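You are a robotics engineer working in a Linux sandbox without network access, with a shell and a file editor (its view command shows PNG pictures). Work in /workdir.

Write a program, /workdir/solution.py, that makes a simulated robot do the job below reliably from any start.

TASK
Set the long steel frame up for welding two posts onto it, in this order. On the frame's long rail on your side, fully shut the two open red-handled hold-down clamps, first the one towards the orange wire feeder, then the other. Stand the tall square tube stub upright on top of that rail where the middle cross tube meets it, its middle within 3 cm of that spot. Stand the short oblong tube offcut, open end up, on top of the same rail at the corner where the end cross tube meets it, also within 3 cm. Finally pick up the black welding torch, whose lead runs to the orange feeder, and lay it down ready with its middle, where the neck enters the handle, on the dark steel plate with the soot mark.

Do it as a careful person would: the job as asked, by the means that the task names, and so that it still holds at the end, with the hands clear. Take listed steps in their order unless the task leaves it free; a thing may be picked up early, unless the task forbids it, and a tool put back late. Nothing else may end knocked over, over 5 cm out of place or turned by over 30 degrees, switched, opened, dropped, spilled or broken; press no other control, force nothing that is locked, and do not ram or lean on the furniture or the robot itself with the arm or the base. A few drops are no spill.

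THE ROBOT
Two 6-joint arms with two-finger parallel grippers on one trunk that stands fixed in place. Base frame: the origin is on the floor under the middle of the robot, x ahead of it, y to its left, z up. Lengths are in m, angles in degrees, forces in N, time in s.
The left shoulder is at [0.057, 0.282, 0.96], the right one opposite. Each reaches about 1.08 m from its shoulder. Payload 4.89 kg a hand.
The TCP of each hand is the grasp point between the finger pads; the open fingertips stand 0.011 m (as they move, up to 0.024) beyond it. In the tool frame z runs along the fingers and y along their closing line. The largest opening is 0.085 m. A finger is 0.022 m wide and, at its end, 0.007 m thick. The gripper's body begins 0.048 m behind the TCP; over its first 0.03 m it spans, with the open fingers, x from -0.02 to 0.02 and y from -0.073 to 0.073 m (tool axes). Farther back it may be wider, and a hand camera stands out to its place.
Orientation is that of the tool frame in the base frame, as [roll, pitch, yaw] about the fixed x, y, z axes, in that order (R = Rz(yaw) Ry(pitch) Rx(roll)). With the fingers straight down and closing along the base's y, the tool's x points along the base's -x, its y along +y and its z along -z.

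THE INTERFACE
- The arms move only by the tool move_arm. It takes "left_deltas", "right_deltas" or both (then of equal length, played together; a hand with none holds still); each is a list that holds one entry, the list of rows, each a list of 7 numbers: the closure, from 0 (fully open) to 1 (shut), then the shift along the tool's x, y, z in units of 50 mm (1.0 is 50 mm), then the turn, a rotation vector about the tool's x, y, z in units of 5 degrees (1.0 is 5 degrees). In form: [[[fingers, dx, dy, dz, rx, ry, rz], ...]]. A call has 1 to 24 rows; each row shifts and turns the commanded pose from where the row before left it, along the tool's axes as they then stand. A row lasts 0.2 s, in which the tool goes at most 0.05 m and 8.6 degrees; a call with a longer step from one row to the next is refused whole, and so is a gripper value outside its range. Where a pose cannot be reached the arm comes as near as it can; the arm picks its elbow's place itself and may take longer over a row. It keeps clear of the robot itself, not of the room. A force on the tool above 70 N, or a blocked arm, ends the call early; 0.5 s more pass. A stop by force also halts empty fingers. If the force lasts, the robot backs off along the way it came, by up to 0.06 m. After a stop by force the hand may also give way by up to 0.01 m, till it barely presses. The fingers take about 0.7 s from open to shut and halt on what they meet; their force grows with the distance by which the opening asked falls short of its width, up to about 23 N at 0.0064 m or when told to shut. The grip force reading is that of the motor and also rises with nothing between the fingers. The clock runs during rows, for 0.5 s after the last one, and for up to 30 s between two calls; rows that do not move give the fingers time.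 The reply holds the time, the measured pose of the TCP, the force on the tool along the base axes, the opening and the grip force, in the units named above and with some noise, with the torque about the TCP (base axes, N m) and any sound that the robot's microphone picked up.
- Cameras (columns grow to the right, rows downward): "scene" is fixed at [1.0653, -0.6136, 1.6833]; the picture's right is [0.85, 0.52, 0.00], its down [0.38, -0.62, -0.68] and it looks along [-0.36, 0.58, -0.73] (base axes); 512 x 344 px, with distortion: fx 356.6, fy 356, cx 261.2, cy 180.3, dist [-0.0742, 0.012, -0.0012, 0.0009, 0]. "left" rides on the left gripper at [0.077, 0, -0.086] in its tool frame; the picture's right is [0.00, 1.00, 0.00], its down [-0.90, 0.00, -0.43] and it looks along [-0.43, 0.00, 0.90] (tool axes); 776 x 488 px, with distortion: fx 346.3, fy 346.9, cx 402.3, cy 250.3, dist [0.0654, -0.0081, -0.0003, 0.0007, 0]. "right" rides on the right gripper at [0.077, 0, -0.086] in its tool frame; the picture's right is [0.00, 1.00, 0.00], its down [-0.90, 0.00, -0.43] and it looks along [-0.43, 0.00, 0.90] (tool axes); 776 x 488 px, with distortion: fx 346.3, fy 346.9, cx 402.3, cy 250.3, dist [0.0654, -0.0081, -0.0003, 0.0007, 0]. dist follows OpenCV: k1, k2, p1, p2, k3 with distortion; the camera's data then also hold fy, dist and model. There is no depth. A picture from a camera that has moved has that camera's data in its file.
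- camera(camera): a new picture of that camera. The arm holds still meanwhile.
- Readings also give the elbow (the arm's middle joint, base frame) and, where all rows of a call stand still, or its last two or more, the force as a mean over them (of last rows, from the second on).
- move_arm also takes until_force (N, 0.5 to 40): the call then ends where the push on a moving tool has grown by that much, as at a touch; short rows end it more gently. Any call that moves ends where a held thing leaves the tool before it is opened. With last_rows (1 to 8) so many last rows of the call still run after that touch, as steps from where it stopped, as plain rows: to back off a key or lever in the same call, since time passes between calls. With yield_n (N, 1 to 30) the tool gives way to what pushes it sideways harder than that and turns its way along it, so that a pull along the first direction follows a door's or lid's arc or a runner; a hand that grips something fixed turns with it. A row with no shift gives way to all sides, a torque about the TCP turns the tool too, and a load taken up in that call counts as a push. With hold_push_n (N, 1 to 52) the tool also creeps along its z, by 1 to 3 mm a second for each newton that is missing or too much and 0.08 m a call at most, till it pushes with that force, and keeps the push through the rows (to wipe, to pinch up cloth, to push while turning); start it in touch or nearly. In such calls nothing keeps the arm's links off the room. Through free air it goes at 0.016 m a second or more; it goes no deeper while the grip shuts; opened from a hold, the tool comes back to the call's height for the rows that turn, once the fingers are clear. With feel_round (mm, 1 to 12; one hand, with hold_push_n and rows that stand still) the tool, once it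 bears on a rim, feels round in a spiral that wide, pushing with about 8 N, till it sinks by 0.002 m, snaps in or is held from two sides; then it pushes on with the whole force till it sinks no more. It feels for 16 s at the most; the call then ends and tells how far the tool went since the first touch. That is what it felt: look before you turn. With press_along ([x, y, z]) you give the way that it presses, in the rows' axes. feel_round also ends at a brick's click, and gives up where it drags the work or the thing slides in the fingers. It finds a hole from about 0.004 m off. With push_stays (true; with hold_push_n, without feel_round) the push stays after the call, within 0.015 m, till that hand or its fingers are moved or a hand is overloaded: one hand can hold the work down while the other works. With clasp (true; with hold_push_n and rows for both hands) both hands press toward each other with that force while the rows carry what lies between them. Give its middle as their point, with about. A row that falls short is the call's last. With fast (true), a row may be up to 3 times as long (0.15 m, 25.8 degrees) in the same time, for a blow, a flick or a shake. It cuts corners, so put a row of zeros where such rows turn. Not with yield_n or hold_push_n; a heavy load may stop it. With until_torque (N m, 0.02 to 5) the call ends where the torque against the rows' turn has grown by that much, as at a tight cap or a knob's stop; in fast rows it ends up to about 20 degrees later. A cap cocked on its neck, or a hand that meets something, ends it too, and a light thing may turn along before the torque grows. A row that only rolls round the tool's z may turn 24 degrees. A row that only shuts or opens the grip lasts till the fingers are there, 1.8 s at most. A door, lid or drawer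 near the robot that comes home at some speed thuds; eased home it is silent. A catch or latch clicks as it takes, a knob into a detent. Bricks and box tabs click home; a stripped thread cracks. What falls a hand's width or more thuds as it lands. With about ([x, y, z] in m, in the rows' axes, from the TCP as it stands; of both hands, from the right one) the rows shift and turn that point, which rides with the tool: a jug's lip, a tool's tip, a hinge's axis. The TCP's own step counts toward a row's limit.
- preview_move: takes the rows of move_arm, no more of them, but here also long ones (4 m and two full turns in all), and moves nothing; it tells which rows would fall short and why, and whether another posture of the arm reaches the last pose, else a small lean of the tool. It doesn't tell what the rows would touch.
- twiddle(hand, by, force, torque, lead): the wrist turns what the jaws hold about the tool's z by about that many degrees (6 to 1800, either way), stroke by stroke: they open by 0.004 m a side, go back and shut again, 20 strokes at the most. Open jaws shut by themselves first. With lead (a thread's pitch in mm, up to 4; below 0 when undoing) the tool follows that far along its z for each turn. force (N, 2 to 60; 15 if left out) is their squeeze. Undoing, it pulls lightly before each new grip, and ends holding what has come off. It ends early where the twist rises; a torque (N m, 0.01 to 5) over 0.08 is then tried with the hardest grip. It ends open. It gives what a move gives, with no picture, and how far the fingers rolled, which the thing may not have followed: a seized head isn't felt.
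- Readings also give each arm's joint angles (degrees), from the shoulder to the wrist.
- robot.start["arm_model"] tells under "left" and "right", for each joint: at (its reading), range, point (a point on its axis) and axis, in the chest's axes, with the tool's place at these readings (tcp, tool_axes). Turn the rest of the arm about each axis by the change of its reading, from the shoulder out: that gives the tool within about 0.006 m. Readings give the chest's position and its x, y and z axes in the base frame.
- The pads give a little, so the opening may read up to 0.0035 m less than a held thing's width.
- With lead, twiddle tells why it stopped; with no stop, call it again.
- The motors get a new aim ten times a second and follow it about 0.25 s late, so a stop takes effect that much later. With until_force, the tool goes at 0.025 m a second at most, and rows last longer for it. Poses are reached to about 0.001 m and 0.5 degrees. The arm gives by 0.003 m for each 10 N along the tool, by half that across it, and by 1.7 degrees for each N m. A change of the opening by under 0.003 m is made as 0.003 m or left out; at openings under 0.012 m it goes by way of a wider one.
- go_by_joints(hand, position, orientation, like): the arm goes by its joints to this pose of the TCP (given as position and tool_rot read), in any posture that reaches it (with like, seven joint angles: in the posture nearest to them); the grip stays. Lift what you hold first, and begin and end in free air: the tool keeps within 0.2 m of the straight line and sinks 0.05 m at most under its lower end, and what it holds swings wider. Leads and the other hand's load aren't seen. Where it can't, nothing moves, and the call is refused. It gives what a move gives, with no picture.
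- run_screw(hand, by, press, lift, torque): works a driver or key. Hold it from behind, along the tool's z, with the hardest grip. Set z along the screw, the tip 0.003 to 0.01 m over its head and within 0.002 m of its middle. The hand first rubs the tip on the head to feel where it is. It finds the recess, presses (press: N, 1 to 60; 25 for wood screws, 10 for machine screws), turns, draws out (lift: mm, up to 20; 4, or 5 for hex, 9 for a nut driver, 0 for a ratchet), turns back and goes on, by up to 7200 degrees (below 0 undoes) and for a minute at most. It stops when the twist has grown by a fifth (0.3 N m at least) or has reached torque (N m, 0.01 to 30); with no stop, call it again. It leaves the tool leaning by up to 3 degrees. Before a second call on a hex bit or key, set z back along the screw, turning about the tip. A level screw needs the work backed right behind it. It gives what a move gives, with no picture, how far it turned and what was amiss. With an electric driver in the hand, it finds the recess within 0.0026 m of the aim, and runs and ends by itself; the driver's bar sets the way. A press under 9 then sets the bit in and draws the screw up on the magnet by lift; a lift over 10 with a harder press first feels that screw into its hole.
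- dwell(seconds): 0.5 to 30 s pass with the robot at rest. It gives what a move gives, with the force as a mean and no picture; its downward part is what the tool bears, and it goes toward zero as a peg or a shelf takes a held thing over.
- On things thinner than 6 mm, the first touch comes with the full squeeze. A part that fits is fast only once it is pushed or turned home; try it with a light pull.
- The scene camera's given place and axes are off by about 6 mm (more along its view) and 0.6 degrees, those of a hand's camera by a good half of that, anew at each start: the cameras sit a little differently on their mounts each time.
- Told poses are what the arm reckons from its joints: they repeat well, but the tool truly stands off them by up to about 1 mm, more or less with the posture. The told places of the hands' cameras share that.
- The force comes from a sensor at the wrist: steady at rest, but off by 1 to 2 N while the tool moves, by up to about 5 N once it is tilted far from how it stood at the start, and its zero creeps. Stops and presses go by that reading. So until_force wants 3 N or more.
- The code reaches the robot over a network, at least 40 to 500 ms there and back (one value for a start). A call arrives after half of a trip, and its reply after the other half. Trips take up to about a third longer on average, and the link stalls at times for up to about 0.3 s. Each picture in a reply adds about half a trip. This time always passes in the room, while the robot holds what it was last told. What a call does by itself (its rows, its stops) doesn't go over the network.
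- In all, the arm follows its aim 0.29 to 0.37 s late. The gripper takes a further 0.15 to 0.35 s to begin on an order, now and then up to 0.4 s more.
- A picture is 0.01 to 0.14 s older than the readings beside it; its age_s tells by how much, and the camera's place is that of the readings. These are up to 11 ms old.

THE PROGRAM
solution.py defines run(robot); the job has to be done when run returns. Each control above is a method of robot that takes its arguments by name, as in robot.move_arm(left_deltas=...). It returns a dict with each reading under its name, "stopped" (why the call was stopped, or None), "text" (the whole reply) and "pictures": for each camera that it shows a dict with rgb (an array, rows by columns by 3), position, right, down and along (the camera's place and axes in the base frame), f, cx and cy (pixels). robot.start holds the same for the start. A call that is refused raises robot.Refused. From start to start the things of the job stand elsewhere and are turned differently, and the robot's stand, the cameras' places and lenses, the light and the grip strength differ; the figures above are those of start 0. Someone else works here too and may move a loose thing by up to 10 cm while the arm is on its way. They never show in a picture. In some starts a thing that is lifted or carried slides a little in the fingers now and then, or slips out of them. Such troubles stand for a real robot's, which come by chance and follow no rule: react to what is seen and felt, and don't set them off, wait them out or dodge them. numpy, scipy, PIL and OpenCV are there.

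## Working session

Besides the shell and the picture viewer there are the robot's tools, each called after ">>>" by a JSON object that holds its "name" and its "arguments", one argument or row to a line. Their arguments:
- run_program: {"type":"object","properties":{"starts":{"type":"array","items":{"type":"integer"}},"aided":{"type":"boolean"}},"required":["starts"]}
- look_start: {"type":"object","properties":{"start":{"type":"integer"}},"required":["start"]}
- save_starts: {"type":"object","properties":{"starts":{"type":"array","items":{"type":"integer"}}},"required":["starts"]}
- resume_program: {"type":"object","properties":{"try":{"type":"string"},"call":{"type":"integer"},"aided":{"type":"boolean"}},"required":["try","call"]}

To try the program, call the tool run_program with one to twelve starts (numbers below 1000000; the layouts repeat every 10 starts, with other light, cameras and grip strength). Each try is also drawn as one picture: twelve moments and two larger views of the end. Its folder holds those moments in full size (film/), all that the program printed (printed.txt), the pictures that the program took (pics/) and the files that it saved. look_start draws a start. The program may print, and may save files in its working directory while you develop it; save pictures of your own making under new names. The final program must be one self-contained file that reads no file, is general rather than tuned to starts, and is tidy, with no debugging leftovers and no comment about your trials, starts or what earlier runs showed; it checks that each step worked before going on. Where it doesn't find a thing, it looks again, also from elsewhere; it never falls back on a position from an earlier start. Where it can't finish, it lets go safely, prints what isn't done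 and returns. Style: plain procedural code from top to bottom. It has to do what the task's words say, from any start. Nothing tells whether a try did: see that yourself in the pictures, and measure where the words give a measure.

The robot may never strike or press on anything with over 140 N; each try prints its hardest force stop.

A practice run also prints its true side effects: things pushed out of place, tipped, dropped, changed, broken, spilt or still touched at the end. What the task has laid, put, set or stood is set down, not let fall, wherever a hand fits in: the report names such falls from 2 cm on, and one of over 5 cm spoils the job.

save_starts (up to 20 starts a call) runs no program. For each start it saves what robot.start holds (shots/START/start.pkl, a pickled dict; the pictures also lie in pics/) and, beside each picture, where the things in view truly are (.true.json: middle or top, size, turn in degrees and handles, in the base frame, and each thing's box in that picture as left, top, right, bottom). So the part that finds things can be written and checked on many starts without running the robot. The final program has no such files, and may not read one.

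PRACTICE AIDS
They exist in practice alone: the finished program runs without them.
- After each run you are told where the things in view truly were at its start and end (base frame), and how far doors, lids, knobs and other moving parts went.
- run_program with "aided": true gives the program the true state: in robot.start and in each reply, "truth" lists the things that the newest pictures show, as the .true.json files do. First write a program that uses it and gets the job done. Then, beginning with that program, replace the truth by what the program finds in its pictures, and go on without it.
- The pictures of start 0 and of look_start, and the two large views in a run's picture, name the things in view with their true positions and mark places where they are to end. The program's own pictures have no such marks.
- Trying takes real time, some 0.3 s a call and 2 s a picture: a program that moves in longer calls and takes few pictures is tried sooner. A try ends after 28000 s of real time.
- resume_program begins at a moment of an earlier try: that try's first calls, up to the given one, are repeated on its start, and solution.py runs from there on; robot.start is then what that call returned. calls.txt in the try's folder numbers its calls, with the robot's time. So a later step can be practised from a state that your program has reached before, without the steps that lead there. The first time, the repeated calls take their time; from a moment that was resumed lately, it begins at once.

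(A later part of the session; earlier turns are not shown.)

>>> {"name": "run_program", "arguments": {
  "starts": [100,101,102,103,104,105,106,107,108,109]
}}

```text
start 100: the program ran to its end; ended at 371 s after 151 calls; force stops 0; side effects: none; picture: runs/016_start100/film.png
truly, at the start (base frame, m): plain rail near clamp middle [0.807, 0.197, 0.984], turned to 62.0 degrees (shut 0.0, open 62.0); plain rail far clamp middle [0.811, -0.284, 0.984], turned to 62.0 degrees (shut 0.0, open 62.0); square tube stub middle [0.653, -0.445, 0.8], turned 85.0 degrees; part-welded steel frame middle [0.999, -0.256, 0.91], turned 180.0 degrees; tube offcut middle [0.656, -0.139, 0.777], turned -135.0 degrees; black welding torch middle [0.707, 0.364, 0.773], turned 44.0 degrees; wide test plate middle [0.716, 0.01, 0.762], turned -115.0 degrees; plain rail near clamp bar middle [0.837, 0.197, 0.996], turned to 90.0 degrees (shut 0.0, open 90.0); plain rail far clamp bar middle [0.84, -0.284, 0.996], turned to 90.0 degrees (shut 0.0, open 90.0)
truly, at the end (base frame, m): plain rail near clamp middle [0.787, 0.197, 0.962], turned to -0.0 degrees (shut 0.0, open 62.0); plain rail far clamp middle [0.791, -0.284, 0.962], turned to -0.0 degrees (shut 0.0, open 62.0); square tube stub middle [0.894, -0.05, 0.98], turned 90.0 degrees; part-welded steel frame middle [0.999, -0.256, 0.91], turned 180.0 degrees; tube offcut middle [0.898, 0.468, 0.957], turned -90.0 degrees; black welding torch middle [0.749, 0.034, 0.772], turned 48.0 degrees; wide test plate middle [0.716, 0.01, 0.762], turned -115.0 degrees; orange wire feeder volts dial middle [0.368, 0.742, 0.94], turned to -0.0 degrees (shut -50.0, open 55.0)
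truly, parts that move: plain rail near clamp turns from 0 (shut) to 62 (open) degrees: 62 at the start, -0 to 62 on the way, -0 at the end; plain rail far clamp turns from 0 (shut) to 62 (open) degrees: 62 at the start, -0 to 62 on the way, -0 at the end; plain rail near clamp bar turns from 0 (shut) to 90 (open) degrees: 90 at the start, 0 to 90 on the way, 0 at the end; plain rail far clamp bar turns from 0 (shut) to 90 (open) degrees: 90 at the start, 0 to 90 on the way, 0 at the end; cross tube clamp bar turns from 0 (shut) to 90 (open) degrees: 0 at the start, 0 to 0 on the way, 0 at the end; cross tube clamp turns from 0 (shut) to 62 (open) degrees: -0 at the start, -0 to -0 on the way, -0 at the end; end tube clamp turns from 0 (shut) to 62 (open) degrees: -0 at the start, -0 to -0 on the way, -0 at the end; end tube clamp bar turns from 0 (shut) to 90 (open) degrees: 0 at the start, 0 to 0 on the way, 0 at the end
All steps are done.

start 101: the program ran to its end; ended at 406 s after 150 calls; force stops 1, the hardest at 70 N; side effects: none; picture: runs/016_start101/film.png
truly, at the start (base frame, m): plain rail near clamp middle [0.807, 0.197, 0.984], turned to 62.0 degrees (shut 0.0, open 62.0); plain rail far clamp middle [0.811, -0.284, 0.984], turned to 62.0 degrees (shut 0.0, open 62.0); square tube stub middle [0.617, -0.602, 0.8], turned 18.0 degrees; part-welded steel frame middle [0.999, -0.256, 0.91], turned 180.0 degrees; tube offcut middle [0.742, -0.128, 0.777], turned 165.0 degrees; black welding torch middle [0.707, 0.364, 0.773], turned 44.0 degrees; wide test plate middle [0.74, 0.019, 0.762], turned -60.0 degrees; orange wire feeder volts dial middle [0.368, 0.742, 0.94], turned to -0.0 degrees (shut -50.0, open 55.0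); plain rail far clamp bar middle [0.84, -0.284, 0.996], turned to 90.0 degrees (shut 0.0, open 90.0); orange wire feeder wire speed dial middle [0.368, 0.837, 0.94], turned to -0.0 degrees (shut -50.0, open 55.0); orange wire feeder trigger mode switch middle [0.368, 0.74, 0.872], turned to -35.0 degrees (shut -35.0, open 35.0); new gas nozzle middle [0.45, 0.665, 0.8], turned 180.0 degrees
truly, at the end (base frame, m): plain rail near clamp middle [0.787, 0.197, 0.962], turned to -0.0 degrees (shut 0.0, open 62.0); plain rail far clamp middle [0.791, -0.284, 0.962], turned to -0.0 degrees (shut 0.0, open 62.0); square tube stub middle [0.895, -0.05, 0.98], turned 90.0 degrees; part-welded steel frame middle [0.999, -0.256, 0.91], turned 180.0 degrees; tube offcut middle [0.899, 0.467, 0.957], turned 179.0 degrees; black welding torch middle [0.774, 0.042, 0.772], turned 47.0 degrees; wide test plate middle [0.74, 0.019, 0.762], turned -60.0 degrees; orange wire feeder volts dial middle [0.368, 0.742, 0.94], turned to -0.0 degrees (shut -50.0, open 55.0)
truly, parts that move: plain rail near clamp turns from 0 (shut) to 62 (open) degrees: 62 at the start, -0 to 62 on the way, -0 at the end; plain rail far clamp turns from 0 (shut) to 62 (open) degrees: 62 at the start, -0 to 62 on the way, -0 at the end; orange wire feeder volts dial turns from -50 (shut) to 55 (open) degrees: -0 at the start, -0 to -0 on the way, -0 at the end; plain rail far clamp bar turns from 0 (shut) to 90 (open) degrees: 90 at the start, 0 to 90 on the way, 0 at the end; orange wire feeder wire speed dial turns from -50 (shut) to 55 (open) degrees: -0 at the start, -0 to -0 on the way, -0 at the end; orange wire feeder trigger mode switch turns from -35 (shut) to 35 (open) degrees: -35 at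 the start, -35 to -35 on the way, -35 at the end; plain rail near clamp bar turns from 0 (shut) to 90 (open) degrees: 90 at the start, 0 to 90 on the way, 0 at the end; cross tube clamp bar turns from 0 (shut) to 90 (open) degrees: 0 at the start, 0 to 0 on the way, 0 at the end
All steps are done.

start 102: the program ran to its end; ended at 652 s after 239 calls; force stops 0; side effects: none; picture: runs/016_start102/film.png
truly, at the start (base frame, m): plain rail near clamp middle [0.907, 0.147, 0.984], turned to 62.0 degrees (shut 0.0, open 62.0); plain rail far clamp middle [0.911, -0.334, 0.984], turned to 62.0 degrees (shut 0.0, open 62.0); square tube stub middle [0.838, -0.648, 0.8], turned -131.0 degrees; part-welded steel frame middle [1.099, -0.306, 0.91], turned 180.0 degrees; tube offcut middle [0.822, -0.241, 0.777], turned 71.0 degrees; black welding torch middle [0.807, 0.314, 0.773], turned 44.0 degrees; wide test plate middle [0.776, -0.017, 0.762], turned 161.0 degrees; orange wire feeder volts dial middle [0.468, 0.692, 0.94], turned to -0.0 degrees (shut -50.0, open 55.0); orange wire feeder wire speed dial middle [0.468, 0.787, 0.94], turned to -0.0 degrees (shut -50.0, open 55.0); orange wire feeder trigger mode switch middle [0.468, 0.69, 0.872], turned to -35.0 degrees (shut -35.0, open 35.0); new gas nozzle middle [0.55, 0.615, 0.8], turned 180.0 degrees; orange wire feeder door middle [0.232, 0.848, 0.919], turned to 0.0 degrees (shut 0.0, open 100.0); plain rail far clamp bar middle [0.94, -0.334, 0.996], turned to 90.0 degrees (shut 0.0, open 90.0); nozzle peg middle [0.55, 0.615, 0.78], turned 180.0 degrees
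truly, at the end (base frame, m): plain rail near clamp middle [0.887, 0.147, 0.962], turned to -0.0 degrees (shut 0.0, open 62.0); plain rail far clamp middle [0.891, -0.334, 0.962], turned to -0.0 degrees (shut 0.0, open 62.0); square tube stub middle [0.996, -0.099, 0.98], turned -90.0 degrees; part-welded steel frame middle [1.099, -0.306, 0.91], turned 180.0 degrees; tube offcut middle [0.997, 0.418, 0.957], turned 0.0 degrees; black welding torch middle [0.805, 0.0, 0.772], turned 45.0 degrees; wide test plate middle [0.776, -0.017, 0.762], turned 161.0 degrees; orange wire feeder volts dial middle [0.468, 0.692, 0.94], turned to -0.0 degrees (shut -50.0, open 55.0); orange wire feeder wire speed dial middle [0.468, 0.787, 0.94], turned to -0.0 degrees (shut -50.0, open 55.0); orange wire feeder trigger mode switch middle [0.468, 0.69, 0.872], turned to -35.0 degrees (shut -35.0, open 35.0)
truly, parts that move: plain rail near clamp turns from 0 (shut) to 62 (open) degrees: 62 at the start, -0 to 62 on the way, -0 at the end; plain rail far clamp turns from 0 (shut) to 62 (open) degrees: 62 at the start, -0 to 62 on the way, -0 at the end; orange wire feeder volts dial turns from -50 (shut) to 55 (open) degrees: -0 at the start, -0 to -0 on the way, -0 at the end; orange wire feeder wire speed dial turns from -50 (shut) to 55 (open) degrees: -0 at the start, -0 to -0 on the way, -0 at the end; orange wire feeder trigger mode switch turns from -35 (shut) to 35 (open) degrees: -35 at the start, -35 to -35 on the way, -35 at the end; orange wire feeder door turns from 0 (shut) to 100 (open) degrees: 0 at the start, 0 to 0 on the way, 0 at the end; plain rail far clamp bar turns from 0 (shut) to 90 (open) degrees: 90 at the start, 0 to 90 on the way, 0 at the end;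 plain rail near clamp bar turns from 0 (shut) to 90 (open) degrees: 90 at the start, 0 to 90 on the way, 0 at the end
All steps are done.

start 103: the program ran to its end; ended at 564 s after 202 calls; force stops 1, the hardest at 70 N; side effects: none; picture: runs/016_start103/film.png
truly, at the start (base frame, m): plain rail near clamp middle [0.857, 0.197, 0.984], turned to 62.0 degrees (shut 0.0, open 62.0); plain rail far clamp middle [0.861, -0.284, 0.984], turned to 62.0 degrees (shut 0.0, open 62.0); square tube stub middle [0.753, -0.175, 0.8], turned 19.0 degrees; part-welded steel frame middle [1.049, -0.256, 0.91], turned 180.0 degrees; tube offcut middle [0.727, -0.239, 0.777], turned 87.0 degrees; black welding torch middle [0.757, 0.364, 0.773], turned 44.0 degrees; wide test plate middle [0.75, -0.038, 0.762], turned -66.0 degrees; plain rail far clamp bar middle [0.89, -0.284, 0.996], turned to 90.0 degrees (shut 0.0, open 90.0); plain rail near clamp bar middle [0.887, 0.197, 0.996], turned to 90.0 degrees (shut 0.0, open 90.0)
truly, at the end (base frame, m): plain rail near clamp middle [0.837, 0.197, 0.962], turned to -0.0 degrees (shut 0.0, open 62.0); plain rail far clamp middle [0.841, -0.284, 0.962], turned to -0.0 degrees (shut 0.0, open 62.0); square tube stub middle [0.944, -0.048, 0.98], turned 90.0 degrees; part-welded steel frame middle [1.049, -0.256, 0.91], turned 180.0 degrees; tube offcut middle [0.945, 0.469, 0.957], turned 89.0 degrees; black welding torch middle [0.782, -0.016, 0.772], turned 47.0 degrees; wide test plate middle [0.75, -0.038, 0.762], turned -66.0 degrees; orange wire feeder volts dial middle [0.418, 0.742, 0.94], turned to -0.0 degrees (shut -50.0, open 55.0); orange wire feeder trigger mode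 switch middle [0.418, 0.74, 0.872], turned to -35.0 degrees (shut -35.0, open 35.0)
truly, parts that move: plain rail near clamp turns from 0 (shut) to 62 (open) degrees: 62 at the start, -0 to 62 on the way, -0 at the end; plain rail far clamp turns from 0 (shut) to 62 (open) degrees: 62 at the start, -0 to 62 on the way, -0 at the end; plain rail far clamp bar turns from 0 (shut) to 90 (open) degrees: 90 at the start, 0 to 90 on the way, 0 at the end; plain rail near clamp bar turns from 0 (shut) to 90 (open) degrees: 90 at the start, 0 to 90 on the way, 0 at the end; cross tube clamp bar turns from 0 (shut) to 90 (open) degrees: 0 at the start, 0 to 0 on the way, 0 at the end; end tube clamp turns from 0 (shut) to 62 (open) degrees: -0 at the start, -0 to -0 on the way, -0 at the end; orange wire feeder volts dial turns from -50 (shut) to 55 (open) degrees: -0 at the start, -0 to -0 on the way, -0 at the end; orange wire feeder trigger mode switch turns from -35 (shut) to 35 (open) degrees: -35 at the start, -35 to -35 on the way, -35 at the end
All steps are done.

start 104: the program ran to its end; ended at 522 s after 204 calls; force stops 0; side effects: none; picture: runs/016_start104/film.png
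truly, at the start (base frame, m): plain rail near clamp middle [0.857, 0.197, 0.984], turned to 62.0 degrees (shut 0.0, open 62.0); plain rail far clamp middle [0.861, -0.284, 0.984], turned to 62.0 degrees (shut 0.0, open 62.0); square tube stub middle [0.792, -0.466, 0.8], turned -62.0 degrees; part-welded steel frame middle [1.049, -0.256, 0.91], turned 180.0 degrees; tube offcut middle [0.758, -0.151, 0.777], turned -58.0 degrees; black welding torch middle [0.757, 0.364, 0.773], turned 44.0 degrees; wide test plate middle [0.784, 0.002, 0.762], turned 177.0 degrees; plain rail far clamp bar middle [0.89, -0.284, 0.996], turned to 90.0 degrees (shut 0.0, open 90.0); plain rail near clamp bar middle [0.887, 0.197, 0.996], turned to 90.0 degrees (shut 0.0, open 90.0)
truly, at the end (base frame, m): plain rail near clamp middle [0.837, 0.197, 0.962], turned to -0.0 degrees (shut 0.0, open 62.0); plain rail far clamp middle [0.841, -0.284, 0.962], turned to -0.0 degrees (shut 0.0, open 62.0); square tube stub middle [0.948, -0.046, 0.98], turned -90.0 degrees; part-welded steel frame middle [1.049, -0.256, 0.91], turned 180.0 degrees; tube offcut middle [0.947, 0.471, 0.957], turned -90.0 degrees; black welding torch middle [0.818, 0.024, 0.772], turned 47.0 degrees; wide test plate middle [0.784, 0.002, 0.762], turned 177.0 degrees; orange wire feeder volts dial middle [0.418, 0.742, 0.94], turned to -0.0 degrees (shut -50.0, open 55.0); orange wire feeder trigger mode switch middle [0.418, 0.74, 0.872], turned to -35.0 degrees (shut -35.0, open 35.0)
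truly, parts that move: plain rail near clamp turns from 0 (shut) to 62 (open) degrees: 62 at the start, -0 to 62 on the way, -0 at the end; plain rail far clamp turns from 0 (shut) to 62 (open) degrees: 62 at the start, -0 to 62 on the way, -0 at the end; plain rail far clamp bar turns from 0 (shut) to 90 (open) degrees: 90 at the start, 0 to 90 on the way, 0 at the end; plain rail near clamp bar turns from 0 (shut) to 90 (open) degrees: 90 at the start, 0 to 90 on the way, 0 at the end; cross tube clamp bar turns from 0 (shut) to 90 (open) degrees: 0 at the start, 0 to 0 on the way, 0 at the end; end tube clamp turns from 0 (shut) to 62 (open) degrees: -0 at the start, -0 to -0 on the way, -0 at the end; orange wire feeder volts dial turns from -50 (shut) to 55 (open) degrees: -0 at the start, -0 to -0 on the way, -0 at the end; orange wire feeder trigger mode switch turns from -35 (shut) to 35 (open) degrees: -35 at the start, -35 to -35 on the way, -35 at the end
All steps are done.

start 105: the program ran to its end; ended at 549 s after 183 calls; force stops 1, the hardest at 70 N; side effects: none; picture: runs/016_start105/film.png
truly, at the start (base frame, m): plain rail near clamp middle [0.907, 0.197, 0.984], turned to 62.0 degrees (shut 0.0, open 62.0); plain rail far clamp middle [0.911, -0.284, 0.984], turned to 62.0 degrees (shut 0.0, open 62.0); square tube stub middle [0.832, -0.284, 0.8], turned -71.0 degrees; part-welded steel frame middle [1.099, -0.256, 0.91], turned 180.0 degrees; tube offcut middle [0.759, -0.165, 0.777], turned -131.0 degrees; black welding torch middle [0.807, 0.364, 0.773], turned 44.0 degrees; wide test plate middle [0.815, 0.031, 0.762], turned -177.0 degrees; plain rail far clamp bar middle [0.94, -0.284, 0.996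], turned to 90.0 degrees (shut 0.0, open 90.0); plain rail near clamp bar middle [0.937, 0.197, 0.996], turned to 90.0 degrees (shut 0.0, open 90.0)
truly, at the end (base frame, m): plain rail near clamp middle [0.887, 0.197, 0.962], turned to -0.0 degrees (shut 0.0, open 62.0); plain rail far clamp middle [0.891, -0.284, 0.962], turned to -0.0 degrees (shut 0.0, open 62.0); square tube stub middle [0.995, -0.047, 0.98], turned 0.0 degrees; part-welded steel frame middle [1.099, -0.256, 0.91], turned 180.0 degrees; tube offcut middle [1.003, 0.47, 0.957], turned -90.0 degrees; black welding torch middle [0.847, 0.055, 0.772], turned 47.0 degrees; wide test plate middle [0.815, 0.031, 0.762], turned -177.0 degrees; orange wire feeder volts dial middle [0.468, 0.742, 0.94], turned to -0.0 degrees (shut -50.0, open 55.0); orange wire feeder trigger mode switch middle [0.468, 0.74, 0.872], turned to -35.0 degrees (shut -35.0, open 35.0)
truly, parts that move: plain rail near clamp turns from 0 (shut) to 62 (open) degrees: 62 at the start, -0 to 62 on the way, -0 at the end; plain rail far clamp turns from 0 (shut) to 62 (open) degrees: 62 at the start, -0 to 62 on the way, -0 at the end; plain rail far clamp bar turns from 0 (shut) to 90 (open) degrees: 90 at the start, 0 to 90 on the way, 0 at the end; plain rail near clamp bar turns from 0 (shut) to 90 (open) degrees: 90 at the start, 0 to 90 on the way, 0 at the end; orange wire feeder volts dial turns from -50 (shut) to 55 (open) degrees: -0 at the start, -0 to -0 on the way, -0 at the end; orange wire feeder trigger mode switch turns from -35 (shut) to 35 (open) degrees: -35 at the start, -35 to -35 on the way, -35 at the end; end tube clamp turns from 0 (shut) to 62 (open) degrees: -0 at the start, -0 to -0 on the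 way, -0 at the end; end tube clamp bar turns from 0 (shut) to 90 (open) degrees: 0 at the start, 0 to 0 on the way, 0 at the end
All steps are done.

start 106: the program ran to its end; ended at 441 s after 169 calls; force stops 0; side effects: none; picture: runs/016_start106/film.png
truly, at the start (base frame, m): plain rail near clamp middle [0.807, 0.197, 0.984], turned to 62.0 degrees (shut 0.0, open 62.0); plain rail far clamp middle [0.811, -0.284, 0.984], turned to 62.0 degrees (shut 0.0, open 62.0); square tube stub middle [0.616, -0.447, 0.8], turned 148.0 degrees; part-welded steel frame middle [0.999, -0.255, 0.91], turned -180.0 degrees; tube offcut middle [0.737, -0.152, 0.777], turned -99.0 degrees; black welding torch middle [0.707, 0.364, 0.773], turned 44.0 degrees; wide test plate middle [0.745, -0.032, 0.762], turned -115.0 degrees; plain rail near clamp bar middle [0.837, 0.197, 0.996], turned to 90.0 degrees (shut 0.0, open 90.0); used gas nozzle middle [0.739, 0.179, 0.774], turned 44.0 degrees
truly, at the end (base frame, m): plain rail near clamp middle [0.787, 0.197, 0.962], turned to -0.0 degrees (shut 0.0, open 62.0); plain rail far clamp middle [0.791, -0.284, 0.962], turned to -0.0 degrees (shut 0.0, open 62.0); square tube stub middle [0.894, -0.051, 0.98], turned 180.0 degrees; part-welded steel frame middle [0.999, -0.256, 0.91], turned -180.0 degrees; tube offcut middle [0.896, 0.466, 0.957], turned -90.0 degrees; black welding torch middle [0.776, -0.014, 0.772], turned 47.0 degrees; wide test plate middle [0.745, -0.032, 0.762], turned -115.0 degrees; orange wire feeder volts dial middle [0.367, 0.742, 0.94], turned to -0.0 degrees (shut -50.0, open 55.0)
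truly, parts that move: plain rail near clamp turns from 0 (shut) to 62 (open) degrees: 62 at the start, -0 to 62 on the way, -0 at the end; plain rail far clamp turns from 0 (shut) to 62 (open) degrees: 62 at the start, -0 to 62 on the way, -0 at the end; plain rail near clamp bar turns from 0 (shut) to 90 (open) degrees: 90 at the start, 0 to 90 on the way, 0 at the end; cross tube clamp bar turns from 0 (shut) to 90 (open) degrees: 0 at the start, 0 to 0 on the way, 0 at the end; plain rail far clamp bar turns from 0 (shut) to 90 (open) degrees: 90 at the start, 0 to 90 on the way, 0 at the end; cross tube clamp turns from 0 (shut) to 62 (open) degrees: -0 at the start, -0 to -0 on the way, -0 at the end; end tube clamp turns from 0 (shut) to 62 (open) degrees: -0 at the start, -0 to -0 on the way, -0 at the end; end tube clamp bar turns from 0 (shut) to 90 (open) degrees: 0 at the start, 0 to 0 on the way, 0 at the end
All steps are done.

start 107: the program ran to its end; ended at 394 s after 151 calls; force stops 1, the hardest at 70 N; side effects: none; picture: runs/016_start107/film.png
truly, at the start (base frame, m): plain rail near clamp middle [0.807, 0.197, 0.984], turned to 62.0 degrees (shut 0.0, open 62.0); plain rail far clamp middle [0.811, -0.284, 0.984], turned to 62.0 degrees (shut 0.0, open 62.0); square tube stub middle [0.697, -0.483, 0.8], turned -98.0 degrees; part-welded steel frame middle [0.999, -0.255, 0.91], turned -180.0 degrees; tube offcut middle [0.655, -0.188, 0.777], turned -154.0 degrees; black welding torch middle [0.707, 0.364, 0.773], turned 44.0 degrees; wide test plate middle [0.758, -0.156, 0.762], turned -99.0 degrees; plain rail near clamp bar middle [0.837, 0.197, 0.996], turned to 90.0 degrees (shut 0.0, open 90.0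)
truly, at the end (base frame, m): plain rail near clamp middle [0.787, 0.197, 0.962], turned to -0.0 degrees (shut 0.0, open 62.0); plain rail far clamp middle [0.791, -0.284, 0.962], turned to -0.0 degrees (shut 0.0, open 62.0); square tube stub middle [0.895, -0.048, 0.98], turned -90.0 degrees; part-welded steel frame middle [0.999, -0.256, 0.91], turned -180.0 degrees; tube offcut middle [0.896, 0.467, 0.957], turned -90.0 degrees; black welding torch middle [0.793, -0.142, 0.772], turned 38.0 degrees; wide test plate middle [0.758, -0.156, 0.762], turned -99.0 degrees; orange wire feeder volts dial middle [0.367, 0.742, 0.94], turned to -0.0 degrees (shut -50.0, open 55.0)
truly, parts that move: plain rail near clamp turns from 0 (shut) to 62 (open) degrees: 62 at the start, -0 to 62 on the way, -0 at the end; plain rail far clamp turns from 0 (shut) to 62 (open) degrees: 62 at the start, -0 to 62 on the way, -0 at the end; plain rail near clamp bar turns from 0 (shut) to 90 (open) degrees: 90 at the start, 0 to 90 on the way, 0 at the end; cross tube clamp bar turns from 0 (shut) to 90 (open) degrees: 0 at the start, 0 to 0 on the way, 0 at the end; plain rail far clamp bar turns from 0 (shut) to 90 (open) degrees: 90 at the start, 0 to 90 on the way, 0 at the end; cross tube clamp turns from 0 (shut) to 62 (open) degrees: -0 at the start, -0 to -0 on the way, -0 at the end; end tube clamp turns from 0 (shut) to 62 (open) degrees: -0 at the start, -0 to -0 on the way, -0 at the end; end tube clamp bar turns from 0 (shut) to 90 (open) degrees: 0 at the start, 0 to 0 on the way, 0 at the end
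All steps are done.

start 108: the program ran to its end; ended at 662 s after 252 calls; force stops 1, the hardest at 70 N; side effects: none; picture: runs/016_start108/film.png
truly, at the start (base frame, m): plain rail near clamp middle [0.907, 0.197, 0.984], turned to 62.0 degrees (shut 0.0, open 62.0); plain rail far clamp middle [0.911, -0.284, 0.984], turned to 62.0 degrees (shut 0.0, open 62.0); square tube stub middle [0.823, -0.361, 0.8], turned 97.0 degrees; part-welded steel frame middle [1.099, -0.256, 0.91], turned 180.0 degrees; tube offcut middle [0.834, -0.148, 0.777], turned 117.0 degrees; black welding torch middle [0.807, 0.364, 0.773], turned 44.0 degrees; wide test plate middle [0.825, 0.077, 0.762], turned 0.0 degrees
truly, at the end (base frame, m): plain rail near clamp middle [0.887, 0.197, 0.962], turned to -0.0 degrees (shut 0.0, open 62.0); plain rail far clamp middle [0.891, -0.284, 0.962], turned to -0.0 degrees (shut 0.0, open 62.0); square tube stub middle [0.996, -0.047, 0.98], turned 89.0 degrees; part-welded steel frame middle [1.099, -0.256, 0.91], turned 180.0 degrees; tube offcut middle [1.0, 0.471, 0.957], turned 179.0 degrees; black welding torch middle [0.856, 0.101, 0.772], turned 47.0 degrees; wide test plate middle [0.825, 0.077, 0.762], turned 0.0 degrees; orange wire feeder volts dial middle [0.468, 0.742, 0.94], turned to -0.0 degrees (shut -50.0, open 55.0); orange wire feeder trigger mode switch middle [0.468, 0.74, 0.872], turned to -35.0 degrees (shut -35.0, open 35.0)
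truly, parts that move: plain rail near clamp turns from 0 (shut) to 62 (open) degrees: 62 at the start, -0 to 62 on the way, -0 at the end; plain rail far clamp turns from 0 (shut) to 62 (open) degrees: 62 at the start, -0 to 62 on the way, -0 at the end; plain rail near clamp bar turns from 0 (shut) to 90 (open) degrees: 90 at the start, 0 to 90 on the way, 0 at the end; plain rail far clamp bar turns from 0 (shut) to 90 (open) degrees: 90 at the start, 0 to 90 on the way, 0 at the end; orange wire feeder volts dial turns from -50 (shut) to 55 (open) degrees: -0 at the start, -0 to -0 on the way, -0 at the end; orange wire feeder trigger mode switch turns from -35 (shut) to 35 (open) degrees: -35 at the start, -35 to -35 on the way, -35 at the end; end tube clamp turns from 0 (shut) to 62 (open) degrees: -0 at the start, -0 to -0 on the way, -0 at the end; end tube clamp bar turns from 0 (shut) to 90 (open) degrees: 0 at the start, 0 to 0 on the way, 0 at the end
All steps are done.

start 109: the program ran to its end; ended at 409 s after 150 calls; force stops 2, the hardest at 70 N; side effects: none; picture: runs/016_start109/film.png
truly, at the start (base frame, m): plain rail near clamp middle [0.857, 0.197, 0.984], turned to 62.0 degrees (shut 0.0, open 62.0); plain rail far clamp middle [0.861, -0.284, 0.984], turned to 62.0 degrees (shut 0.0, open 62.0); square tube stub middle [0.786, -0.339, 0.8], turned -63.0 degrees; part-welded steel frame middle [1.049, -0.255, 0.91], turned -180.0 degrees; tube offcut middle [0.81, -0.13, 0.777], turned 132.0 degrees; black welding torch middle [0.757, 0.364, 0.773], turned 44.0 degrees; wide test plate middle [0.689, -0.002, 0.762], turned -85.0 degrees; plain rail near clamp bar middle [0.887, 0.197, 0.996],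 turned to 90.0 degrees (shut 0.0, open 90.0)
truly, at the end (base frame, m): plain rail near clamp middle [0.837, 0.197, 0.962], turned to -0.0 degrees (shut 0.0, open 62.0); plain rail far clamp middle [0.841, -0.284, 0.962], turned to -0.0 degrees (shut 0.0, open 62.0); square tube stub middle [0.948, -0.047, 0.98], turned -90.0 degrees; part-welded steel frame middle [1.049, -0.256, 0.91], turned -180.0 degrees; tube offcut middle [0.945, 0.471, 0.957], turned 180.0 degrees; black welding torch middle [0.721, 0.019, 0.772], turned 46.0 degrees; wide test plate middle [0.689, -0.002, 0.762], turned -85.0 degrees; orange wire feeder volts dial middle [0.417, 0.742, 0.94], turned to -0.0 degrees (shut -50.0, open 55.0); orange wire feeder trigger mode switch middle [0.417, 0.74, 0.872], turned to -35.0 degrees (shut -35.0, open 35.0)
truly, parts that move: plain rail near clamp turns from 0 (shut) to 62 (open) degrees: 62 at the start, -0 to 62 on the way, -0 at the end; plain rail far clamp turns from 0 (shut) to 62 (open) degrees: 62 at the start, -0 to 62 on the way, -0 at the end; plain rail near clamp bar turns from 0 (shut) to 90 (open) degrees: 90 at the start, 0 to 90 on the way, 0 at the end; plain rail far clamp bar turns from 0 (shut) to 90 (open) degrees: 90 at the start, 0 to 90 on the way, 0 at the end; cross tube clamp bar turns from 0 (shut) to 90 (open) degrees: 0 at the start, 0 to 0 on the way, 0 at the end; end tube clamp turns from 0 (shut) to 62 (open) degrees: -0 at the start, -0 to -0 on the way, -0 at the end; orange wire feeder volts dial turns from -50 (shut) to 55 (open) degrees: -0 at the start, -0 to -0 on the way, -0 at the end; cross tube clamp turns from 0 (shut) to 62 (open) degrees: -0 at the start, -0 to -0 on the way, -0 at the end
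All steps are done.
```

```bash
cd /workdir; md5sum solution.py; ls runs | tail -15; for d in runs/016_start*; do echo "== $d"; wc -l $d/calls.txt; cat $d/printed.txt | tail -5; grep -i -n -E "left the tool|thud|slip" $d/calls.txt | head; done
```

```text
8634ec5e199ad8c9ae5bf1eb6553e9b0  solution.py
014_start61
014_start62
015_start63
015_start67
015_start68
016_start100
016_start101
016_start102
016_start103
016_start104
016_start105
016_start106
016_start107
016_start108
016_start109
== runs/016_start100
151 runs/016_start100/calls.txt
All steps are done.
== runs/016_start101
150 runs/016_start101/calls.txt
All steps are done.
== runs/016_start102
239 runs/016_start102/calls.txt
All steps are done.
== runs/016_start103
202 runs/016_start103/calls.txt
All steps are done.
== runs/016_start104
204 runs/016_start104/calls.txt
All steps are done.
== runs/016_start105
183 runs/016_start105/calls.txt
All steps are done.
== runs/016_start106
169 runs/016_start106/calls.txt
All steps are done.
== runs/016_start107
151 runs/016_start107/calls.txt
All steps are done.
== runs/016_start108
252 runs/016_start108/calls.txt
All steps are done.
== runs/016_start109
150 runs/016_start109/calls.txt
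All steps are done.
```

```bash
cd /workdir; ls runs/016_start102; head -30 runs/016_start102/calls.txt | cut -c1-220; for d in runs/016_start*; do echo "== $d"; cut -c1-400 $d/calls.txt | grep -i -E "stop|sound|left " | grep -v -i "camera" | wc -l; done
```

```text
calls.txt
film
film.png
pics
printed.txt
solution.py
1 3.0 s move_arm
2 8.1 s move_arm
3 8.4 s camera
4 10.8 s move_arm
5 11.1 s camera
6 15.8 s move_arm
7 19.5 s move_arm
8 19.8 s camera
9 22.3 s move_arm
10 22.6 s camera
11 28.0 s move_arm
12 32.4 s move_arm
13 34.0 s move_arm
14 34.3 s camera
15 37.0 s move_arm
16 39.3 s move_arm
17 41.8 s move_arm
18 43.9 s move_arm
19 45.6 s move_arm
20 46.9 s move_arm
21 48.4 s move_arm
22 51.1 s move_arm
23 56.9 s move_arm
24 60.6 s move_arm
25 62.2 s move_arm
26 63.7 s move_arm
27 65.2 s move_arm
28 66.9 s move_arm
29 68.2 s move_arm
30 69.9 s move_arm
== runs/016_start100
0
== runs/016_start101
0
== runs/016_start102
0
== runs/016_start103
0
== runs/016_start104
0
== runs/016_start105
0
== runs/016_start106
0
== runs/016_start107
0
== runs/016_start108
0
== runs/016_start109
0
```

```bash
cd /workdir; sed -n 1,420p solution.py
```

```text
"""Sets a steel frame up for welding: shuts two clamps, stands two tubes on its rail, lays the torch ready."""
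import cv2
import numpy as np

SIDES = {'left': 1, 'right': -1}
FLIP = np.diag([-1.0, 1.0, -1.0])       # between the tool's axes and the hand's frame used here
FULL_OPENING = 0.085
FINGER_PARTS = 7            # the first so many of the hand's boxes can get into its camera's way
FAINT_EDGE = 0.02           # relative change of brightness per pixel that counts as half an edge
STOPPING_WAY = 0.03         # how far the hand goes on after it has lost a tube
HOVER = 0.035               # how far over its place a load is brought before it is lowered
NOTHING = np.zeros((0, 8))

TUBES = {'stub': (0.03, 0.03, 0.08), 'offcut': (0.03, 0.06, 0.035)}
TUBE_WALL, TUBE_CORNER = 0.002, 0.003
PLATE = (0.15, 0.09, 0.004)

# The jig's frame: on top of the near rail where the middle cross tube meets it, y towards the feeder.
BENCH = -0.18
BENCH_EDGE = -0.3
STRIP = (-0.75, 0.7)                    # the stretch of bench along the rail on which loose things are sought
GOALS = {'stub': (0, 0, 0), 'offcut': (0, 0.517, 0)}
PIVOTS = {'near': (-0.079, 0.247, 0.016), 'far': (-0.075, -0.234, 0.016)}
OPEN_HANDLE = (-0.019, 0, 0.05)         # middle of the red grip, from the pivot
SHUT_HANDLE = (-0.043, 0, 0.008)

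# The torch's frame: on the bench under the place where the neck enters the handle, x along the neck.
TORCH_RING = -0.096
TORCH_GRIP = (-0.06, 0, 0.032)
TORCH_REST = (-0.027, 0.009, 0)         # goes on the plate's middle, which then bears the head too
TORCH_PARTS = [                         # cones, from (x, y, z, radius) to (x, y, z, radius)
    ((-0.007, 0, 0.034, 0.021), (-0.064, 0, 0.030, 0.0295)),
    ((-0.104, 0, 0.027, 0.0185), (-0.210, 0, 0.020, 0.0185)),
    ((-0.217, 0, 0.020, 0.014), (-0.260, 0, 0.017, 0.010)),
    ((0.003, 0, 0.034, 0.010), (0.041, 0, 0.034, 0.010)),
    ((0.041, 0, 0.034, 0.010), (0.064, 0.006, 0.031, 0.010)),
    ((0.064, 0.006, 0.031, 0.010), (0.087, 0.022, 0.026, 0.010)),
    ((0.087, 0.022, 0.026, 0.010), (0.150, 0.074, 0.009, 0.010))]


# ---------------------------------------------------------------- geometry
# A pose is (x, y, z, heading, tilt): a turn about the vertical, then a tilt about its own y.
# A box is a pose followed by its three half sizes.

def turn(axis, degrees):
    angle = np.radians(degrees)
    i, j = (axis + 1) % 3, (axis + 2) % 3
    matrix = np.zeros(np.shape(angle) + (3, 3))
    matrix[..., axis, axis] = 1
    matrix[..., i, i] = matrix[..., j, j] = np.cos(angle)
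    matrix[..., j, i], matrix[..., i, j] = np.sin(angle), -np.sin(angle)
    return matrix


def axes_of(pose):
    pose = np.asarray(pose, float)
    return turn(2, pose[..., 3]) @ turn(1, -pose[..., 4])


def to_world(pose, points):
    """Points given in the frame of a pose (or of each of many poses), in the base frame."""
    pose = np.asarray(pose, float)
    moved = np.atleast_2d(points) @ np.swapaxes(axes_of(pose), -1, -2) + pose[..., None, :3]
    return moved if np.ndim(points) > 1 else moved[..., 0, :]


def to_local(pose, points):
    pose = np.asarray(pose, float)
    moved = (np.atleast_2d(points) - pose[..., None, :3]) @ axes_of(pose)
    return moved if np.ndim(points) > 1 else moved[..., 0, :]


def attached(pose, parts):
    """Poses or boxes given in the frame of a pose, in the base frame."""
    placed = np.array(parts, float)
    placed[..., :3] = to_world(pose, placed[..., :3])
    placed[..., 3:5] += pose[3:5]
    return placed


def shifted(pose, x=0.0, y=0.0, z=0.0):
    return np.asarray(pose, float) + [x, y, z, 0, 0]


def wrap(angle, period=360):
    return (angle + period / 2) % period - period / 2


def unit(vectors):
    return vectors / (np.linalg.norm(vectors, axis=-1, keepdims=True) + 1e-12)


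def grid(*ranges):
    return np.stack(np.meshgrid(*ranges, indexing='ij'), -1).reshape(-1, len(ranges)).astype(float)


def spread(reach, step):
    return step * np.arange(-round(reach / step), round(reach / step) + 1)


def boxes_from(spans):
    """Upright boxes from rows of (x0, x1, y0, y1, z0, z1)."""
    spans = np.reshape(spans, (-1, 3, 2))
    return np.c_[spans.mean(2), np.zeros((len(spans), 2)), np.ptp(spans, axis=2) / 2]


def distances(boxes, points):
    """From each box to each point; below zero inside it."""
    beyond = np.abs(to_local(boxes, points)) - boxes[:, None, 5:]
    return np.linalg.norm(np.maximum(beyond, 0), axis=-1) + np.minimum(beyond.max(-1), 0)


def distance(boxes, points):
    """From each point to the nearest box."""
    return distances(boxes, np.reshape(points, (-1, 3))).min(0, initial=1).reshape(np.shape(points)[:-1])


def first_hit(boxes, eye, points):
    """The share of the way from the eye to each point at which a box is met; 1 where none is."""
    origin = to_local(boxes, eye[None])
    line = to_local(boxes, points) - origin + 1e-12
    one, other = (-boxes[:, None, 5:] - origin) / line, (boxes[:, None, 5:] - origin) / line
    enter, leave = np.minimum(one, other).max(-1), np.maximum(one, other).min(-1)
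    return np.where((enter < leave) & (leave > 0), enter, 1).min(0, initial=1)


def surface(boxes, spacing=0.013):
    """Points spread over the faces of the boxes."""
    points = []
    for box in boxes:
        cube = grid(*[np.linspace(-1, 1, int(2 * half / spacing) + 2) for half in box[5:]])
        points.append(to_world(box, cube[np.abs(cube).max(1) > 0.999] * box[5:]))
    return np.vstack(points)


def height_of(box):
    return 2 * (np.abs(axes_of(box)[..., 2, :]) * box[..., 5:]).sum(-1)


def lines(segments, spacing=0.004, weight=1):
    """Points along the segments, each followed by its segment's direction and by its weight."""
    rows = []
    for start, end in np.array(segments, float):
        count = max(2, round(np.linalg.norm(end - start) / spacing))
        share = (np.arange(count)[:, None] + 0.75) / (count + 0.5)
        rows.append(np.c_[start + share * (end - start), np.tile([*unit(end - start), weight], (count, 1))])
    return np.vstack(rows)


def rectangle(x0, x1, y0, y1, z):
    corners = [(x0, y0, z), (x1, y0, z), (x1, y1, z), (x0, y1, z)]
    return [(corners[k - 1], corners[k]) for k in range(4)]


# ---------------------------------------------------------------- pictures

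def edge_field(rgb, scale=1):
    """Per pixel, the direction across the edge as (cos, sin) of twice its angle, times its strength."""
    shade = np.log(cv2.GaussianBlur(rgb.astype(np.float32), (0, 0), 0.8 * scale) + 15)
    gx, gy = (cv2.Sobel(shade, cv2.CV_32F, 1 - k, k, scale=scale / 8) for k in (0, 1))
    power = (gx * gx + gy * gy).mean(2)
    field = np.dstack([(gx * gx - gy * gy).mean(2), (2 * gx * gy).mean(2)])
    return field / (power + FAINT_EDGE ** 2)[..., None]


def project(view, points):
    local = (points - view['eye']) @ view['axes'].T
    depth = np.maximum(local[..., 2], 1e-4)
    x, y = local[..., 0] / depth, local[..., 1] / depth
    k1, k2, p1, p2, k3 = view['dist']
    r = np.minimum(x * x + y * y, 3)
    gain = 1 + r * (k1 + r * (k2 + r * k3))
    distorted = np.stack([x * gain + 2 * p1 * x * y + p2 * (r + 2 * x * x),
                          y * gain + 2 * p2 * x * y + p1 * (r + 2 * y * y)], -1)
    return np.clip(distorted * view['focal'] + view['centre'], -5000, 5000)


def rays(view, pixels):
    plain = (np.reshape(pixels, (-1, 1, 2)) - view['centre']) / view['focal']
    flat = cv2.undistortPoints(plain, np.eye(3), view['dist']).reshape(-1, 2)
    return unit(np.c_[flat, np.ones(len(flat))] @ view['axes'])


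def in_picture(view, pixels):
    return ((pixels > 2) & (pixels < np.array(view['rgb'].shape[1::-1]) - 3)).all(-1)


def sample(image, pixels):
    return cv2.remap(image, pixels.astype(np.float32), None, cv2.INTER_LINEAR)


def edges_of(view, scale, blur):
    if (scale, blur) not in view['edges']:
        view['edges'][scale, blur] = cv2.GaussianBlur(edge_field(view['rgb'], scale), (0, 0), blur * scale)
    return view['edges'][scale, blur]


def seen_edges(views, model, pose, others):
    """Per view, the model's edge points that can be seen, the weight of each, and how large they appear."""
    seen = []
    for view in views:
        edges = model['edges'](to_local(pose, view['eye']))
        points = to_world(pose, edges[:, :3])
        screens = np.vstack([attached(pose, model['solid']), view['hand'], others])
        edges = edges[in_picture(view, project(view, points)) & (first_hit(screens, view['eye'], points) >= 1)]
        if len(edges) > 8:
            sight = edges[:, :3] - to_local(pose, view['eye'])
            scale = 2 if np.median(np.linalg.norm(sight, axis=1)) < model['close'] else 1
            weights = edges[:, 6] * np.linalg.norm(np.cross(unit(sight), edges[:, 3:6]), axis=1)
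            seen.append((view, edges, weights, scale))
    return seen


def agreement(seen, poses, blur):
    """Per pose, how well the pictures' edges agree with the model's: 1 at best, 0 by chance."""
    total, weight = np.zeros(len(poses)), 1e-9
    for view, edges, weights, scale in seen:
        for first in range(0, len(poses), 2000):
            some = poses[first:first + 2000]
            pixels = project(view, to_world(some, edges[:, :3]))
            along = unit(project(view, to_world(some, edges[:, :3] + 0.001 * edges[:, 3:6])) - pixels)
            field = sample(edges_of(view, scale, blur), pixels)
            dx, dy = along[..., 0], along[..., 1]
            match = field[..., 0] * (dy * dy - dx * dx) - field[..., 1] * 2 * dx * dy
            total[first:first + 2000] += match @ weights
        weight += weights.clip(0).sum()
    return total / weight


def fit(views, model, pose, steps, others=NOTHING, blurs=(3, 2, 1, 1)):
    """Moves the model by ever finer steps to where it best agrees with the pictures.

    Returns its pose, that agreement, and how many of its edge points were seen."""
    pose = np.array(pose, float)
    moves = grid(*[(0, -step, step) if step else (0,) for step in steps])
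    for blur in blurs:
        seen = seen_edges(views, model, pose, others)
        for _ in range(6):
            scores = agreement(seen, pose + moves, blur)
            pose += moves[scores.argmax()]
            if scores.argmax() == 0:
                break
        moves = moves / 2
    return pose, scores.max(), sum(weights.clip(0).sum() for _, _, weights, _ in seen)


def search(views, model, pose, shifts, steps, others=NOTHING, costs=0):
    """Like fit, but begun from the best of many shifts of the pose, each of which may have a cost."""
    scores = agreement(seen_edges(views, model, pose, others), pose + shifts, 2) - costs
    return fit(views, model, pose + shifts[scores.argmax()], steps, others, blurs=(2, 1, 1))


def wire_model(edges, solid=NOTHING, close=0.2):
    """Edges, the boxes of the thing that may hide them, and the range under which they look coarse."""
    return {'edges': edges if callable(edges) else lambda eye: edges, 'solid': solid, 'close': close}


# ---------------------------------------------------------------- shapes
# The hand's frame: z back along the fingers, y their closing line, the camera on the side of -x.

def finger_reach(width):
    """How far the fingertips stand beyond the TCP at this opening."""
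    return 0.024 - 0.013 * (width / FULL_OPENING) ** 2


def hand_boxes(width):
    inner, tip, knuckle = width / 2, -finger_reach(width), 0.062 + 0.13 * width
    spans = []
    for side in (-1, 1):
        for half, thick, low, high in ((0.011, 0.008, tip, tip + 0.012),
                                       (0.011, 0.014, tip + 0.012, tip + 0.038),
                                       (0.018, 0.03, tip + 0.038, 0.048)):
            spans.append((-half, half, *sorted((side * inner, side * (inner + thick))), low, high))
    return boxes_from(spans + [(-0.02, 0.02, -knuckle, knuckle, 0.048, 0.078),
                               (-0.04, 0.04, -0.06, 0.06, 0.078, 0.11),
                               (-0.04, 0.04, -0.04, 0.04, 0.11, 0.19),
                               (0.04, 0.07, -0.02, 0.02, 0.075, 0.12),
                               (-0.102, -0.04, -0.022, 0.022, 0.072, 0.115)])


def finger_model():
    """The edges of the open finger pads that the hand's own camera sees."""
    segments = []
    for side in (-1, 1):
        face, near, far = side * FULL_OPENING / 2, side * 0.044, side * 0.049
        corners = [(-0.011, near, -0.011), (-0.011, near, 0.0258), (-0.011, far, 0.0258), (-0.011, far, -0.011)]
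        segments += [(corners[k - 1], corners[k]) for k in range(4)]
        segments += [((-0.007, face, -0.011), (0.007, face, -0.011)), ((0.011, face, -0.006), (0.011, face, 0.0258))]
    return wire_model(lines(segments, 0.002), close=0)


def tube_edges(size, eye):
    """The rims of an open tube along z, and the outline of its rounded corners as seen from the eye.

    Close up, highlights and inner rims pass for the outline, so edges just outside it count against a match."""
    x, y, z = np.array(size) / 2
    outline, outside, rims = [], [], {-TUBE_WALL: [], 0: [], TUBE_WALL: []}
    for corner in grid((-1, 1), (-1, 1)):
        centre = corner * (x - TUBE_CORNER, y - TUBE_CORNER)
        aside = unit((centre - eye[:2])[::-1] * (1, -1))
        outward = next((way for way in (aside, -aside) if (way * corner >= 0).all()), unit(corner))
        outline.append([(*(centre + TUBE_CORNER * outward), end) for end in (-z, z)])
        outside.append([(*(centre + 1.8 * TUBE_CORNER * outward), end) for end in (-z, z)])
    for inset, end, side in grid(list(rims), (-z, z), (-1, 1)):
        rims[inset].append([(side * (x - inset), k * (y - TUBE_CORNER), end) for k in (-1, 1)])
        rims[inset].append([(k * (x - TUBE_CORNER), side * (y - inset), end) for k in (-1, 1)])
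    if np.linalg.norm(eye) < 0.21:
        return np.vstack([lines(outline), lines(outside, weight=-0.7), lines(rims[-TUBE_WALL], weight=-1),
                          lines(rims[0], weight=3), lines(rims[TUBE_WALL], weight=1.5)])
    return np.vstack([lines(outline), lines(rims[0] + rims[TUBE_WALL], 0.003)])


def tube_model(size):
    (x, y, z), (u, v, _) = np.array(size) / 2 - 0.0004, np.array(size) / 2 - TUBE_CORNER
    walls = boxes_from([(-x, -u, -v, v, -z, z), (u, x, -v, v, -z, z), (-u, u, -y, -v, -z, z), (-u, u, v, y, -z, z)])
    return wire_model(lambda eye: tube_edges(size, eye), walls, close=0)


def plate_model():
    x, y, z = np.array(PLATE) / 2
    return wire_model(lines(rectangle(-x, x, -y, y, z)))


def torch_edges(eye):
    """The torch's outline as seen from the eye, and the rings round its handle."""
    segments = []
    for start, end in np.array(TORCH_PARTS):
        aside = unit(np.cross(end[:3] - start[:3], start[:3] - eye))
        segments += [(start[:3] + side * start[3] * aside, end[:3] + side * end[3] * aside) for side in (-1, 1)]
    for x, z, radius in ((-0.007, 0.034, 0.021), (TORCH_RING - 0.003, 0.028, 0.02), (TORCH_RING + 0.003, 0.028, 0.02)):
        angles = np.arctan2(eye[2] - z, eye[1]) + np.linspace(-1, 1, 5)
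        arc = np.c_[np.full(5, x), radius * np.cos(angles), z + radius * np.sin(angles)]
        segments += zip(arc[:-1], arc[1:])
    return lines(segments)


def torch_boxes():
    boxes = []
    for start, end in np.array(TORCH_PARTS):
        span, radius = end[:3] - start[:3], max(start[3], end[3])
        boxes.append([*(start[:3] + span / 2), np.degrees(np.arctan2(span[1], span[0])), 0,
                      np.linalg.norm(span) / 2 + 0.01, radius, radius])
    return np.array(boxes)


def jig_model():
    """The near rail, the two cross tubes that meet it, and the rims of the stops that it lies against."""
    rail = [((-0.0155, -0.7, 0), (-0.0155, 0.55, 0)), ((0.0125, -0.7, 0), (0.0125, 0.55, 0))]
    details = [((0.02, y, 0), (0.1, y, 0)) for y in (-0.014, 0.0145, 0.502, 0.532)]
    details += rectangle(-0.094, -0.0155, 0.5045, 0.528, -0.005) + rectangle(-0.0075, 0.0155, 0.5515, 0.636, -0.005)
    details += rectangle(-0.042, -0.017, -0.06, -0.002, -0.025) + rectangle(-0.042, -0.017, -0.772, -0.713, -0.027)
    return wire_model(np.vstack([lines(rail, 0.02), lines(details)]))


def jig_boxes():
    """The bench and all that is fixed on it, with the clamps shut."""
    spans = [(BENCH_EDGE, 0.5, -1.5, 1.5, BENCH - 0.1, BENCH),
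             (-0.015, 0.015, -0.96, 0.55, -0.06, 0),                # near rail
             (0.03, 0.35, -0.96, 0.64, BENCH, 0),                   # the rest of the frame
             (0.1, 0.35, -0.96, 0.64, 0, 0.09),                     # and its other clamps
             (-0.096, -0.015, 0.503, 0.53, BENCH, -0.004),          # stops
             (-0.01, 0.017, 0.55, 0.638, BENCH, -0.004),
             (-0.044, -0.015, -0.062, 0, BENCH, -0.024),
             (-0.044, -0.015, -0.776, -0.648, BENCH, -0.024),
             (-0.016, 0.03, 0.485, 0.55, BENCH, -0.06),             # props under the rail
             (-0.016, 0.03, -0.06, 0.05, BENCH, -0.06),
             (-0.3, -0.04, -1.3, -0.765, BENCH, BENCH + 0.06),      # the other torch
             (-1.0, -0.52, 0.73, 1.1, BENCH - 0.1, 0.2),            # feeder
             (-0.52, -0.3, 0.66, 1.1, BENCH - 0.1, BENCH + 0.08)]
    for x, y, z in PIVOTS.values():
        spans += [(x - 0.005, x + 0.045, y - 0.018, y + 0.018, BENCH, z - 0.04),
                  (x - 0.011, x + 0.05, y - 0.022, y + 0.022, z - 0.04, z - 0.015),
                  (x - 0.01, x + 0.095, y - 0.012, y + 0.012, z - 0.015, z + 0.045),
                  (x - 0.063, x - 0.01, y - 0.01, y + 0.01, z - 0.003, z + 0.017)]
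    return boxes_from(spans)


# ---------------------------------------------------------------- finding things

def colour_spots(view, colour):
    """Rays to the red or the orange spots of a picture."""
    red, green, blue = np.moveaxis(cv2.GaussianBlur(view['rgb'].astype(np.float32), (0, 0), 0.8), 2, 0)
    if colour == 'red':
        mask = (red > 1.7 * green) & (red > 1.6 * blue) & (red > 70)
    else:
        mask = (red > 2.1 * blue) & (green > 1.35 * blue) & (red > 1.25 * green) & (red > 90)
    count, _, stats, centres = cv2.connectedComponentsWithStats(mask.astype(np.uint8))
    spots = [centres[k] for k in range(1, count) if 15 <= stats[k, cv2.CC_STAT_AREA] <= 5000]
    return rays(view, np.array(spots)) if spots else np.zeros((0, 3))


def red_places(views):
    """Places in the room where the red spots of two pictures meet."""
    sights = [(view['eye'], colour_spots(view, 'red')) for view in views]
    places = []
    for index, (eye, directions) in enumerate(sights):
        for other_eye, other_directions in sights[:index]:
            for one in directions:
                for other in other_directions:
                    reach = np.linalg.lstsq(np.c_[one, -other], other_eye - eye, rcond=None)[0]
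                    here, there = eye + reach[0] * one, other_eye + reach[1] * other
                    if one @ other < 0.97 and reach.min() > 0.1 and np.linalg.norm(here - there) < 0.008:
                        places.append((here + there) / 2)
    return places


def find_jig(views):
    """The jig's pose, from each pair of red grips that could be the open clamps', refined on the frame's edges."""
    near, far = (np.add(PIVOTS[name], OPEN_HANDLE) for name in ('near', 'far'))
    places, model, guesses = red_places(views), jig_model(), []
    for one in places:
        for other in places:
            span = one - other
            heading = np.degrees(np.arctan2(span[1], span[0]) - np.arctan2(*(near - far)[1::-1]))
            guess = np.r_[(one + other) / 2 - turn(2, heading) @ (near + far) / 2, heading, 0]
            alike = abs(np.linalg.norm(span) - np.linalg.norm(near - far)) < 0.015 and abs(span[2]) < 0.02
            if alike and abs(heading) < 45 and all(np.linalg.norm(guess[:3] - g[:3]) > 0.008 for g in guesses):
                guesses.append(guess)
    found = [fit(views, model, guess, (0.004, 0.004, 0.004, 0.4, 0), blurs=(5, 3, 2, 1, 1)) for guess in guesses]
    pose, score, _ = max(found, key=lambda result: result[1], default=(None, 0, 0))
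```

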